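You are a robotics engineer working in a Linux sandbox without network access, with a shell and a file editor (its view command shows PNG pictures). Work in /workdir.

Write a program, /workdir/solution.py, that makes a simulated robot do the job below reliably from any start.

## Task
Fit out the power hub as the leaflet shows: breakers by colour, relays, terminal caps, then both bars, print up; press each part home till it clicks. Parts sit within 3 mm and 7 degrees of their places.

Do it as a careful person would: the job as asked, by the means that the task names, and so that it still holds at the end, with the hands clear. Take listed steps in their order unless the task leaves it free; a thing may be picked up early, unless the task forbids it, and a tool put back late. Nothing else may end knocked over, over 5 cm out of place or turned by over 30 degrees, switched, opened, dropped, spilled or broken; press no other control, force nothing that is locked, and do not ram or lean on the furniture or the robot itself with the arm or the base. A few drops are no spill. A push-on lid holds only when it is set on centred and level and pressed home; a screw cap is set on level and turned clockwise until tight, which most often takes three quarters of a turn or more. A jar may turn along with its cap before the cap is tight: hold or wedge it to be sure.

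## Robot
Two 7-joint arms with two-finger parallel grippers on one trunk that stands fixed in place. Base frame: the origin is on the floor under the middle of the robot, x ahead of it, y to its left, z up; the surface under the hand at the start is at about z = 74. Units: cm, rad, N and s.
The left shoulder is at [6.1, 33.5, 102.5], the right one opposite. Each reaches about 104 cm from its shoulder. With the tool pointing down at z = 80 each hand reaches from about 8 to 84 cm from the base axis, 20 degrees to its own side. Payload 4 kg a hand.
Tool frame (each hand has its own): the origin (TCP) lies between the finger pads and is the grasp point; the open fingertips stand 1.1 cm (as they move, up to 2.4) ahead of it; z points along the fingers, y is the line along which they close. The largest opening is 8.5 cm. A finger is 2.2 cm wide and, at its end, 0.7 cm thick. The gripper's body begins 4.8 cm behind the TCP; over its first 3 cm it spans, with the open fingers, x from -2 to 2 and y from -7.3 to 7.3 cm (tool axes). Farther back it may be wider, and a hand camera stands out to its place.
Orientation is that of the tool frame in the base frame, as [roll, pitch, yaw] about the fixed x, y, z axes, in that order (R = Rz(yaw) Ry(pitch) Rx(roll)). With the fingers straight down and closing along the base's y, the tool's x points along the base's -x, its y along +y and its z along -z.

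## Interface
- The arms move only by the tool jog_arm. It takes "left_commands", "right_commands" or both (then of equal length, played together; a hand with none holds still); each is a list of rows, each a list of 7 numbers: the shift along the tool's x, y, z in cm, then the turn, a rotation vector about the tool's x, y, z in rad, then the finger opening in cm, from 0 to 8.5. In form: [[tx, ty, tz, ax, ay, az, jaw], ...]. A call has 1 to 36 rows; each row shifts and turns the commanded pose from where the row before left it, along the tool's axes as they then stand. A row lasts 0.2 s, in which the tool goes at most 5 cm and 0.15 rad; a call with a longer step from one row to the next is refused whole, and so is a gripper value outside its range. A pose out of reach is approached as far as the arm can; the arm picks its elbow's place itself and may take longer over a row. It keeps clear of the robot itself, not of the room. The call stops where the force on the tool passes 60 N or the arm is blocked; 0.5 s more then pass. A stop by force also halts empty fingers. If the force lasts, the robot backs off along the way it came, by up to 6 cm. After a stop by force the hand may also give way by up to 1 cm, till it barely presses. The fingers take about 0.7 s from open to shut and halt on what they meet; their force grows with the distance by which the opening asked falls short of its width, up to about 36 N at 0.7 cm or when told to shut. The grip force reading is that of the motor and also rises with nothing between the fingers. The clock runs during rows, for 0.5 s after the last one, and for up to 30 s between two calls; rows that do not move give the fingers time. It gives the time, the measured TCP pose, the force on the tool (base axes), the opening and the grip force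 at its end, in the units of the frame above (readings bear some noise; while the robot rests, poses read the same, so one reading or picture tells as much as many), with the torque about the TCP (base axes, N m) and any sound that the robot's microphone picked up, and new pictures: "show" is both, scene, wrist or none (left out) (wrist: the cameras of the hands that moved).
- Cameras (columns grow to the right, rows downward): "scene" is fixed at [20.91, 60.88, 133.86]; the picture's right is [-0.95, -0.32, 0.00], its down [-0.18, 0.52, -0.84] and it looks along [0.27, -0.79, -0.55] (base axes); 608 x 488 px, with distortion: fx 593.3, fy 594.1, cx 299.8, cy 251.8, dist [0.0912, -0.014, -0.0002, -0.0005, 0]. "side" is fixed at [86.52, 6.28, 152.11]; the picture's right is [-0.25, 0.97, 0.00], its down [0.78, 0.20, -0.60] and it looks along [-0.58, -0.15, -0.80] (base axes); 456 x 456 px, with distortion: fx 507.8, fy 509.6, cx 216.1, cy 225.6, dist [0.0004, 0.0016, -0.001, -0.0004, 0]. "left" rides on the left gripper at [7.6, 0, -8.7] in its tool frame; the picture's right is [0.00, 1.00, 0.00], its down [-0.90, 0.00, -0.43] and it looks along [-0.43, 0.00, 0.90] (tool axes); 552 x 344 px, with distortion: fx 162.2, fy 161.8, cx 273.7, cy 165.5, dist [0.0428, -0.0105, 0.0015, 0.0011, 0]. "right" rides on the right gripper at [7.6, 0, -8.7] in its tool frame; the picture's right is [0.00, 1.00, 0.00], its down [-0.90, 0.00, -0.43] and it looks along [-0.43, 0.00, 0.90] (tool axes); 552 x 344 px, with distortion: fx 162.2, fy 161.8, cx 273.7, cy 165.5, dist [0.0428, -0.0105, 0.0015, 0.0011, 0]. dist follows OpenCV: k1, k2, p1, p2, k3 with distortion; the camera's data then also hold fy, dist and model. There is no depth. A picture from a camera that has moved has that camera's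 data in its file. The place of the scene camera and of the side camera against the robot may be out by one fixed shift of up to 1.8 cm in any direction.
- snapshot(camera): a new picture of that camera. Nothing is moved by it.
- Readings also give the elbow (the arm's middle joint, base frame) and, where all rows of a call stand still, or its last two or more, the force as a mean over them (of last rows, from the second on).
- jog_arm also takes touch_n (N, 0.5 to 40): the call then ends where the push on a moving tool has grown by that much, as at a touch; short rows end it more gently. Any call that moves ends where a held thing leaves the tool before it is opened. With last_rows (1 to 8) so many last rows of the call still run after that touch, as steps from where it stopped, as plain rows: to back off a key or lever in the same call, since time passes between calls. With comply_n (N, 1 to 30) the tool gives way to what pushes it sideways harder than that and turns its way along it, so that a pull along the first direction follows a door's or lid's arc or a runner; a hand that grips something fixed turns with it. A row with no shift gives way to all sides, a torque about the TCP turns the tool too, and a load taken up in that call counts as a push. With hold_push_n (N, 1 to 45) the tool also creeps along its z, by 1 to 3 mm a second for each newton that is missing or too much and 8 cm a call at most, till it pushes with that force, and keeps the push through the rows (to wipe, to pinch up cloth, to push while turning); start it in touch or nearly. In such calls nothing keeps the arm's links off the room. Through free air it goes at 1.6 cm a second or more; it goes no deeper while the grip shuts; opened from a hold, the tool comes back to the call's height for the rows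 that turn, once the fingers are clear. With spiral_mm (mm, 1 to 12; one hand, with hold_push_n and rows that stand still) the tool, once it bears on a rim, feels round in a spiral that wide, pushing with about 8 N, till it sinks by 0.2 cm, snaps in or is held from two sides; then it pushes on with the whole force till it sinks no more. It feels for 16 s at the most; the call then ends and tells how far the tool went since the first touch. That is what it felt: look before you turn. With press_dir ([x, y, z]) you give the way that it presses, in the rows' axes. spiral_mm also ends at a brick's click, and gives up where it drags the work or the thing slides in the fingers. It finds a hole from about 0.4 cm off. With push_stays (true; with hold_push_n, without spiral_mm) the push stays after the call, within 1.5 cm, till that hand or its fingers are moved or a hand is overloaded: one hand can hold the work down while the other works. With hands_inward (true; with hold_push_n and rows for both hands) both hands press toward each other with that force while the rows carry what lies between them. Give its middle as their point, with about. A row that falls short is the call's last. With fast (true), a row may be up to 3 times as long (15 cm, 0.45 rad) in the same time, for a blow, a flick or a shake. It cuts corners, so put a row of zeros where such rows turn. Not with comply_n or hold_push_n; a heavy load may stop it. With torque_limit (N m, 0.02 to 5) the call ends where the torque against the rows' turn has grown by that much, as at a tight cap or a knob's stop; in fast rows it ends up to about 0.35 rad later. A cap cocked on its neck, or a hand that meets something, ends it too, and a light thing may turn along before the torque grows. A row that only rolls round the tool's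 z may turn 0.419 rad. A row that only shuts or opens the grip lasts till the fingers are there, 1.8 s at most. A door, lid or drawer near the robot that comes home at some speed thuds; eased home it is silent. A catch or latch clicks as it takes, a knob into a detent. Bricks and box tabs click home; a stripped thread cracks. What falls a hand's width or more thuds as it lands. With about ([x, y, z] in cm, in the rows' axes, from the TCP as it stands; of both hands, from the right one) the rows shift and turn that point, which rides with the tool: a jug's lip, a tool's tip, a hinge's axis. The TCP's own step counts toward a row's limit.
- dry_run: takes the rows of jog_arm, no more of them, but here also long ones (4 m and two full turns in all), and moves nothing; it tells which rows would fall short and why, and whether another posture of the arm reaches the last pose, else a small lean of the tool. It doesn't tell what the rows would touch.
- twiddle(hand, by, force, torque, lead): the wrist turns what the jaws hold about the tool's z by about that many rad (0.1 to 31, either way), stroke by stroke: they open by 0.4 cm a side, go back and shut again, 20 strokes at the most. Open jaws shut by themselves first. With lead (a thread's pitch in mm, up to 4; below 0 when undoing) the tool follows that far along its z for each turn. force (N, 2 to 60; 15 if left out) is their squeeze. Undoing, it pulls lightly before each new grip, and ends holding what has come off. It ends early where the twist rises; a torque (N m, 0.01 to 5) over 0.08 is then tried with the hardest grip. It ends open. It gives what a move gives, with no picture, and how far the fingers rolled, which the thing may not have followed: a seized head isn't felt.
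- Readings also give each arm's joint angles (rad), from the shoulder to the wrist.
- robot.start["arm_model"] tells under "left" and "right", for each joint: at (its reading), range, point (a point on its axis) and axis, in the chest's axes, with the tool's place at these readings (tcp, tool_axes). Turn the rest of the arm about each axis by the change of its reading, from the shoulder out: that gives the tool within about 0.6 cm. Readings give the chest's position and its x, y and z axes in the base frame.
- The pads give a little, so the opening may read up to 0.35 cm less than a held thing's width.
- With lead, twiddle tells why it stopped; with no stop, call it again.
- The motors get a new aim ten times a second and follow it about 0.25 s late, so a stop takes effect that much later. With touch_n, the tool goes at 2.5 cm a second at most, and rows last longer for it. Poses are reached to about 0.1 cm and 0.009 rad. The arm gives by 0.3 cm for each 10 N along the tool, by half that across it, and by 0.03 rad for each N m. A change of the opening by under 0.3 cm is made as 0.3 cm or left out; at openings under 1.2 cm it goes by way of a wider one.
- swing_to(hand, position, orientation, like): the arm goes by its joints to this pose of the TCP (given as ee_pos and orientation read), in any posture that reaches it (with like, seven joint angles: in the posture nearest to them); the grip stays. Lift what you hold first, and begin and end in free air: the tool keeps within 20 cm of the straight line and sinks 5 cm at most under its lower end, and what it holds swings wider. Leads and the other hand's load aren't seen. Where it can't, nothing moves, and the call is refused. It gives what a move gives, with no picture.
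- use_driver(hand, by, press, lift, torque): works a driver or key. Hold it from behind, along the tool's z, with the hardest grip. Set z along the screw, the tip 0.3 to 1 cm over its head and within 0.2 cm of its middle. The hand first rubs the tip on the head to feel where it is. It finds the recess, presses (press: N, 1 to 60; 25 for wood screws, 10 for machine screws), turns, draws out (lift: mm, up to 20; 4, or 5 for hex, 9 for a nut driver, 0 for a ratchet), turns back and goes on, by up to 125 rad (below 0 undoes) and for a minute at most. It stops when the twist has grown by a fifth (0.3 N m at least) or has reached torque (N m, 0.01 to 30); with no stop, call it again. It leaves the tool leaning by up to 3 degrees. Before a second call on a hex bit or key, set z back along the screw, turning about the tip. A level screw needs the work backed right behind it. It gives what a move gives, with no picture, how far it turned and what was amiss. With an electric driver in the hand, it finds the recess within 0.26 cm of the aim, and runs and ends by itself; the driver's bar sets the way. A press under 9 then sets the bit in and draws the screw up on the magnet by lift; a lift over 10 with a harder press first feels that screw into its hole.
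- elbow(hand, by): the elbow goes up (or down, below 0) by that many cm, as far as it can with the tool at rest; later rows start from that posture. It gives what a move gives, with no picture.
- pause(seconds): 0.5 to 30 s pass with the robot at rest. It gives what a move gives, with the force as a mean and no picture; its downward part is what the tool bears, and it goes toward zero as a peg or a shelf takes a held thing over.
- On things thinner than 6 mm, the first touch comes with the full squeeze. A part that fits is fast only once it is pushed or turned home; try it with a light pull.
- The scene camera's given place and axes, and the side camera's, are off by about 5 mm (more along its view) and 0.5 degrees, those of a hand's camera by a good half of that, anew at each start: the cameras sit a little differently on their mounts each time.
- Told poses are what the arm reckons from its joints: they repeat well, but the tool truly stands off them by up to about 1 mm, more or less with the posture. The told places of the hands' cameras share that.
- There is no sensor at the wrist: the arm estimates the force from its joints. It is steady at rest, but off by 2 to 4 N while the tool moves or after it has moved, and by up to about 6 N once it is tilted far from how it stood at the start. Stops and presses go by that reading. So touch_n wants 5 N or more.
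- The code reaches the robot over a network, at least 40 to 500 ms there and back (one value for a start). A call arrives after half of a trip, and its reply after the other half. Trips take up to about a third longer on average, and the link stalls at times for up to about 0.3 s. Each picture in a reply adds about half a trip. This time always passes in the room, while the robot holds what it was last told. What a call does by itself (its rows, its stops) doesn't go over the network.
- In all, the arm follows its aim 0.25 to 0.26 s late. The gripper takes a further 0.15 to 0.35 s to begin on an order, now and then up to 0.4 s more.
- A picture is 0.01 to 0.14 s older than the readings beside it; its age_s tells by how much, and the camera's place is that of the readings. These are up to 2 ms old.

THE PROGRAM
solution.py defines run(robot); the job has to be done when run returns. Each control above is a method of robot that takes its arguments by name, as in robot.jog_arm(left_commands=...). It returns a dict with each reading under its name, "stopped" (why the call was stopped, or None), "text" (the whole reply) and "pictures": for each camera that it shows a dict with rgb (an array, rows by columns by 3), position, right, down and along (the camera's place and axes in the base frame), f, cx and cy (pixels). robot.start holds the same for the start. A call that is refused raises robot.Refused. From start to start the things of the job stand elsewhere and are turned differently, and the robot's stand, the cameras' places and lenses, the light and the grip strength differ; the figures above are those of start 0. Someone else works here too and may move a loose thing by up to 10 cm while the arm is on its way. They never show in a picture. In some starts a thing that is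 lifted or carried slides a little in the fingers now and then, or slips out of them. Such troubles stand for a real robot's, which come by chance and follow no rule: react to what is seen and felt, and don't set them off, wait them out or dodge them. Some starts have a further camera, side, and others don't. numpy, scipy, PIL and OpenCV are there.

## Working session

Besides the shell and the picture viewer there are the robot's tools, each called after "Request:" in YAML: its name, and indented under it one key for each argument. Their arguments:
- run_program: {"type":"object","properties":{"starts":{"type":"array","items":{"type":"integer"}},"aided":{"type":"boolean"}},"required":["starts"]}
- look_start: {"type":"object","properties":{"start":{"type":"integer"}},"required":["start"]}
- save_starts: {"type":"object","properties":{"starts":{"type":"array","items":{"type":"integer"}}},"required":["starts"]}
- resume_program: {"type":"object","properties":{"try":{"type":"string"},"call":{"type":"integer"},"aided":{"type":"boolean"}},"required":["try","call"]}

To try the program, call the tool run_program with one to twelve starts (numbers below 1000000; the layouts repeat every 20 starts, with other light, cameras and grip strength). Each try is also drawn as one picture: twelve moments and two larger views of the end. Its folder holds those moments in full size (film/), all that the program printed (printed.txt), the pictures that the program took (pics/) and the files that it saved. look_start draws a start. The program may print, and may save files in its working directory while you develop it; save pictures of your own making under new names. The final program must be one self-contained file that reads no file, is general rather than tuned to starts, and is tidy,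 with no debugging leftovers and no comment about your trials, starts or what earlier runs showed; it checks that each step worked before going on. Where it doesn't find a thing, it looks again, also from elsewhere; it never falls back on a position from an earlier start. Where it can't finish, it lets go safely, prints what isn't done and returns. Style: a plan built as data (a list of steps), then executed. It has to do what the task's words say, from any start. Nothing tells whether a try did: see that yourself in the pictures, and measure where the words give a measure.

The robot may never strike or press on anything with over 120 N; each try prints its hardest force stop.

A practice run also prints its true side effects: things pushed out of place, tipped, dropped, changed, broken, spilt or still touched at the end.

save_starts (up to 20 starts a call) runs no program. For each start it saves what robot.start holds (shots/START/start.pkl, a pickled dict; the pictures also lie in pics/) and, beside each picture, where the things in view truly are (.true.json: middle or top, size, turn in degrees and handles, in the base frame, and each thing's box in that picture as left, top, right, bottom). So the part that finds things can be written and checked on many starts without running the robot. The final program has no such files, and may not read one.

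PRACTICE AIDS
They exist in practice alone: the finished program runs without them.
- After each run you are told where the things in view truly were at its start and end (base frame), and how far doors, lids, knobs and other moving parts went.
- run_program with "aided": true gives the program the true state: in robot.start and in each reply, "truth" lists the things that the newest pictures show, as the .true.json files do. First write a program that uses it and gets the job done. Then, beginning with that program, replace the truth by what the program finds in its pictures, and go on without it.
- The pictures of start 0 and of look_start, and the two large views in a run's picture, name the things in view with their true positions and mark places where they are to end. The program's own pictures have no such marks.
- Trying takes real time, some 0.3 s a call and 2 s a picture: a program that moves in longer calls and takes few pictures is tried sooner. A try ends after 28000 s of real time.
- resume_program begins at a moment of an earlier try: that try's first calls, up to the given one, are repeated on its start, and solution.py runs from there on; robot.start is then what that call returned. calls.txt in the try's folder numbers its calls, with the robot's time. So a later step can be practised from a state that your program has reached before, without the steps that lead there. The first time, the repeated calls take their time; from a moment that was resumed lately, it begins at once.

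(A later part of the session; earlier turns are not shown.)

View /tmp/bars039.png

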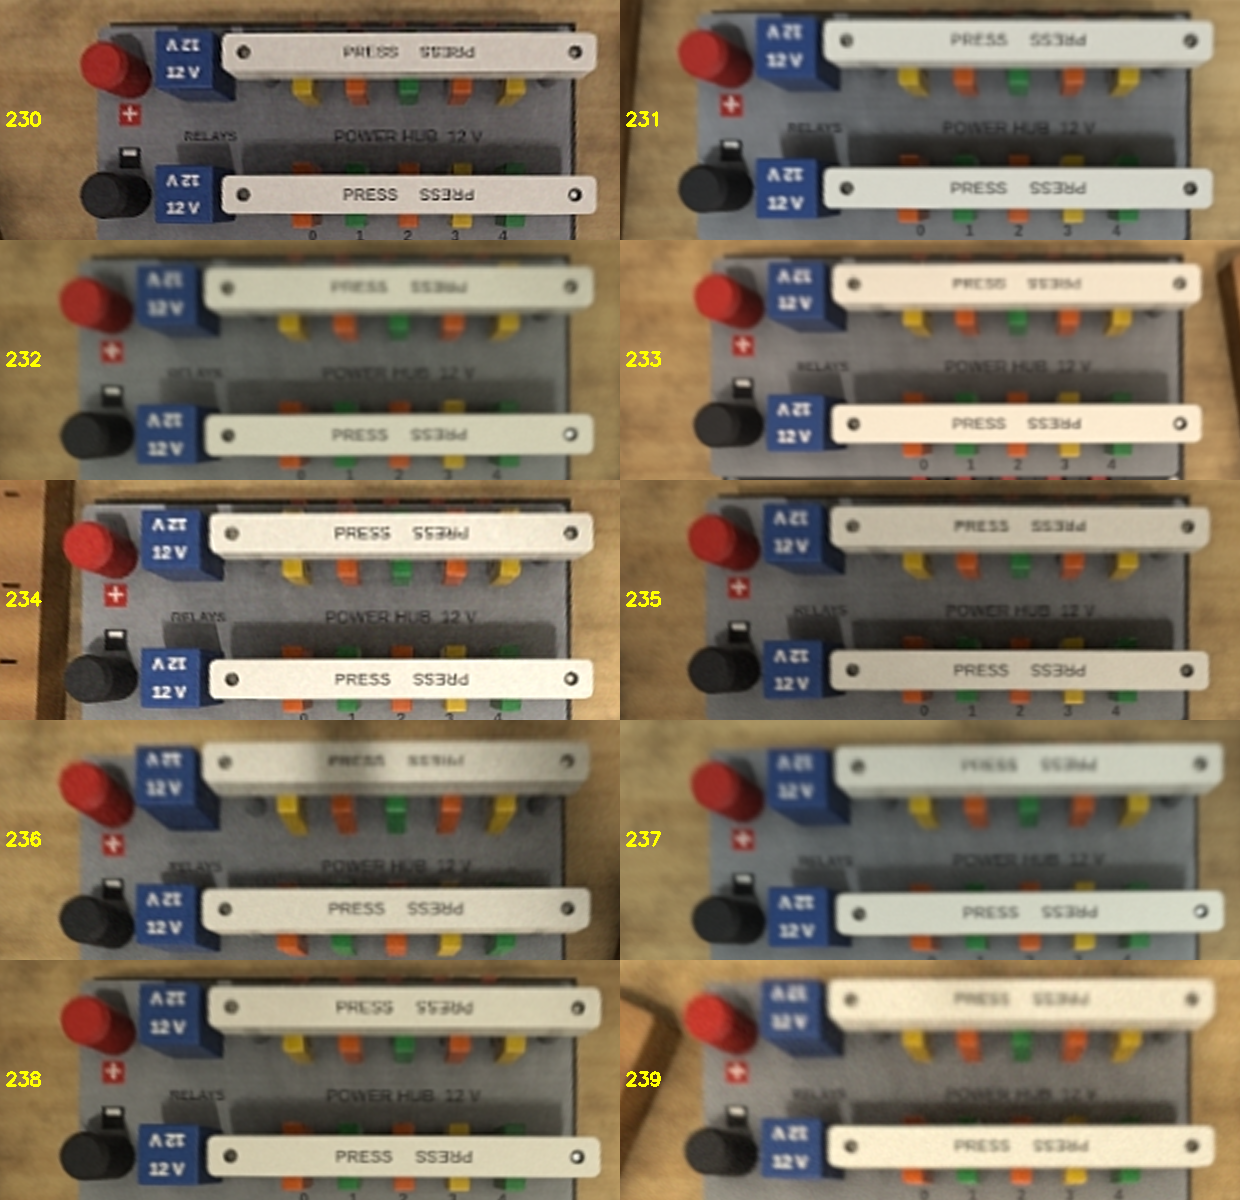

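```bash
cd /workdir && cmp solution.py runs/039_start239/solution.py && cmp solution.py runs/038_start220/solution.py && echo "same file in both runs"; python3 dev/unused.py; awk 'length>120' solution.py | wc -l; grep -nE "open\(|imwrite|imread|pickle|truth|np\.load|np\.save|TODO|debug|DEBUG|trial" solution.py; grep -nE "^(import|from) " solution.py; grep -n "print(" solution.py; sed -n 1,30p solution.py; tail -60 solution.py
```

```text
same file in both runs
unused top ['run', '__init__']
attrs never read []
0
6:import re
7:from collections import namedtuple
8:from functools import lru_cache
9:from itertools import combinations, product
11:import cv2
12:import numpy as np
13:from scipy.optimize import least_squares, linear_sum_assignment
14:from scipy.spatial.transform import Rotation
567:        found.append((likeness(view, part, tint, wood), relay_by_its_print(view, part) if kind is RELAY else part))
571:def relay_by_its_print(view, part):
587:        part = relay_by_its_print(view, part)
832:        part = relay_by_its_print(views[0], part)
1905:                print(f"While clearing the hands: {trouble}")
1934:            print(f"Could not yet {step.name}: {trouble}")
1946:        print("Not done: " + "; ".join(step.name for step in plan))
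1948:        print("The hub is fitted out.")
"""Fit out the power hub as its leaflet shows: breakers, relays, terminal caps, bars.

Lengths are in cm, angles in rad. The hub's own frame has u toward its far row
and v toward the terminals.
"""
import re
from collections import namedtuple
from functools import lru_cache
from itertools import combinations, product

import cv2
import numpy as np
from scipy.optimize import least_squares, linear_sum_assignment
from scipy.spatial.transform import Rotation

# ------------------------------------------------------------------ the kit

TABLE = 74.0
DECK = TABLE + 3.2                      # top face of the hub
RACK = TABLE + 1.9                      # top face of a parts rack
PLATE = TABLE + 0.4                     # the hub's base plate
FOREFIELD = (-21.0, -12.0)              # u of the free strip of table before the hub
HUB_HALF = np.array([5.6, 12.0])
PLATE_HALF = np.array([6.9, 13.3])
NEAR, FAR = -3.0, 3.0                   # u of the two rows
BREAKER_V = (1.0, -1.4, -3.8, -6.2, -8.6)
RELAY_V, STUD_V, BAR_V = 6.2, 10.3, -3.8
BAR_HOLE = 7.0                          # from the middle of a bar to each hole

# size: the body along u, v and z as it sits on the hub; blades: what stands out below it;
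        if self.disturbed:
            colour = self.disturbed.colour
            self.search(colour, self.disturbed.centre, can_wait=bool(self.candidates(colour)))
            self.disturbed = None
        elif self.seat and self.surveyed:
            self.search(self.seat.colour, self.active.pose.at)
        elif self.seat:
            self.loose, self.surveyed = [seen for seen in self.loose if seen.worth == CERTAIN], True
            for index in (0, 1) if self.active is self.arms[0] else (1, 0):
                self.survey(index)

    def give_up(self):
        for action in (self.free_hand, self.free_hand, self.withdraw) if self.active else ():
            try:
                action()
            except (Trouble, self.robot.Refused, *UNREADABLE) as trouble:
                print(f"While clearing the hands: {trouble}")


Step = namedtuple("Step", "name action arguments")


def make_plan():
    plan = [Step("stand ready", Job.stand_ready, ()), Step("find the hub", Job.find_hub, ())]
    for index, side in enumerate(("left", "right")):
        plan.append(Step(f"sight the hub with the {side} camera", Job.calibrate, (index,)))
        plan.append(Step(f"find the parts on the {side}", Job.survey, (index,)))
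    for seats in LEAFLET:
        kind = KIND_OF[seats[0].colour].name
        for seat in seats:
            row = "near" if seat.u == NEAR else "far"
            plan.append(Step(f"fit the {seat.colour} {kind} at {seat.v} cm in the {row} row", Job.fit, (seat,)))
        plan.append(Step(f"check the {kind}s", Job.check, (seats,)))
    return plan + [Step("take the hands away", Job.withdraw, ())]


def carry_out(job, step):
    """Try a step, setting things right after each failure; whether it got done."""
    for attempt in range(ATTEMPTS):
        try:
            if attempt:
                job.recover()
            step.action(job, *step.arguments)
            return True
        except (Trouble, job.robot.Refused, *UNREADABLE) as trouble:
            print(f"Could not yet {step.name}: {trouble}")
            if isinstance(trouble, Hopeless):
                break
    return False


def run(robot):
    job, plan = Job(robot), make_plan()
    while plan and carry_out(job, plan[0]):
        plan.pop(0)
    if plan:
        job.give_up()
        print("Not done: " + "; ".join(step.name for step in plan))
    else:
        print("The hub is fitted out.")
```

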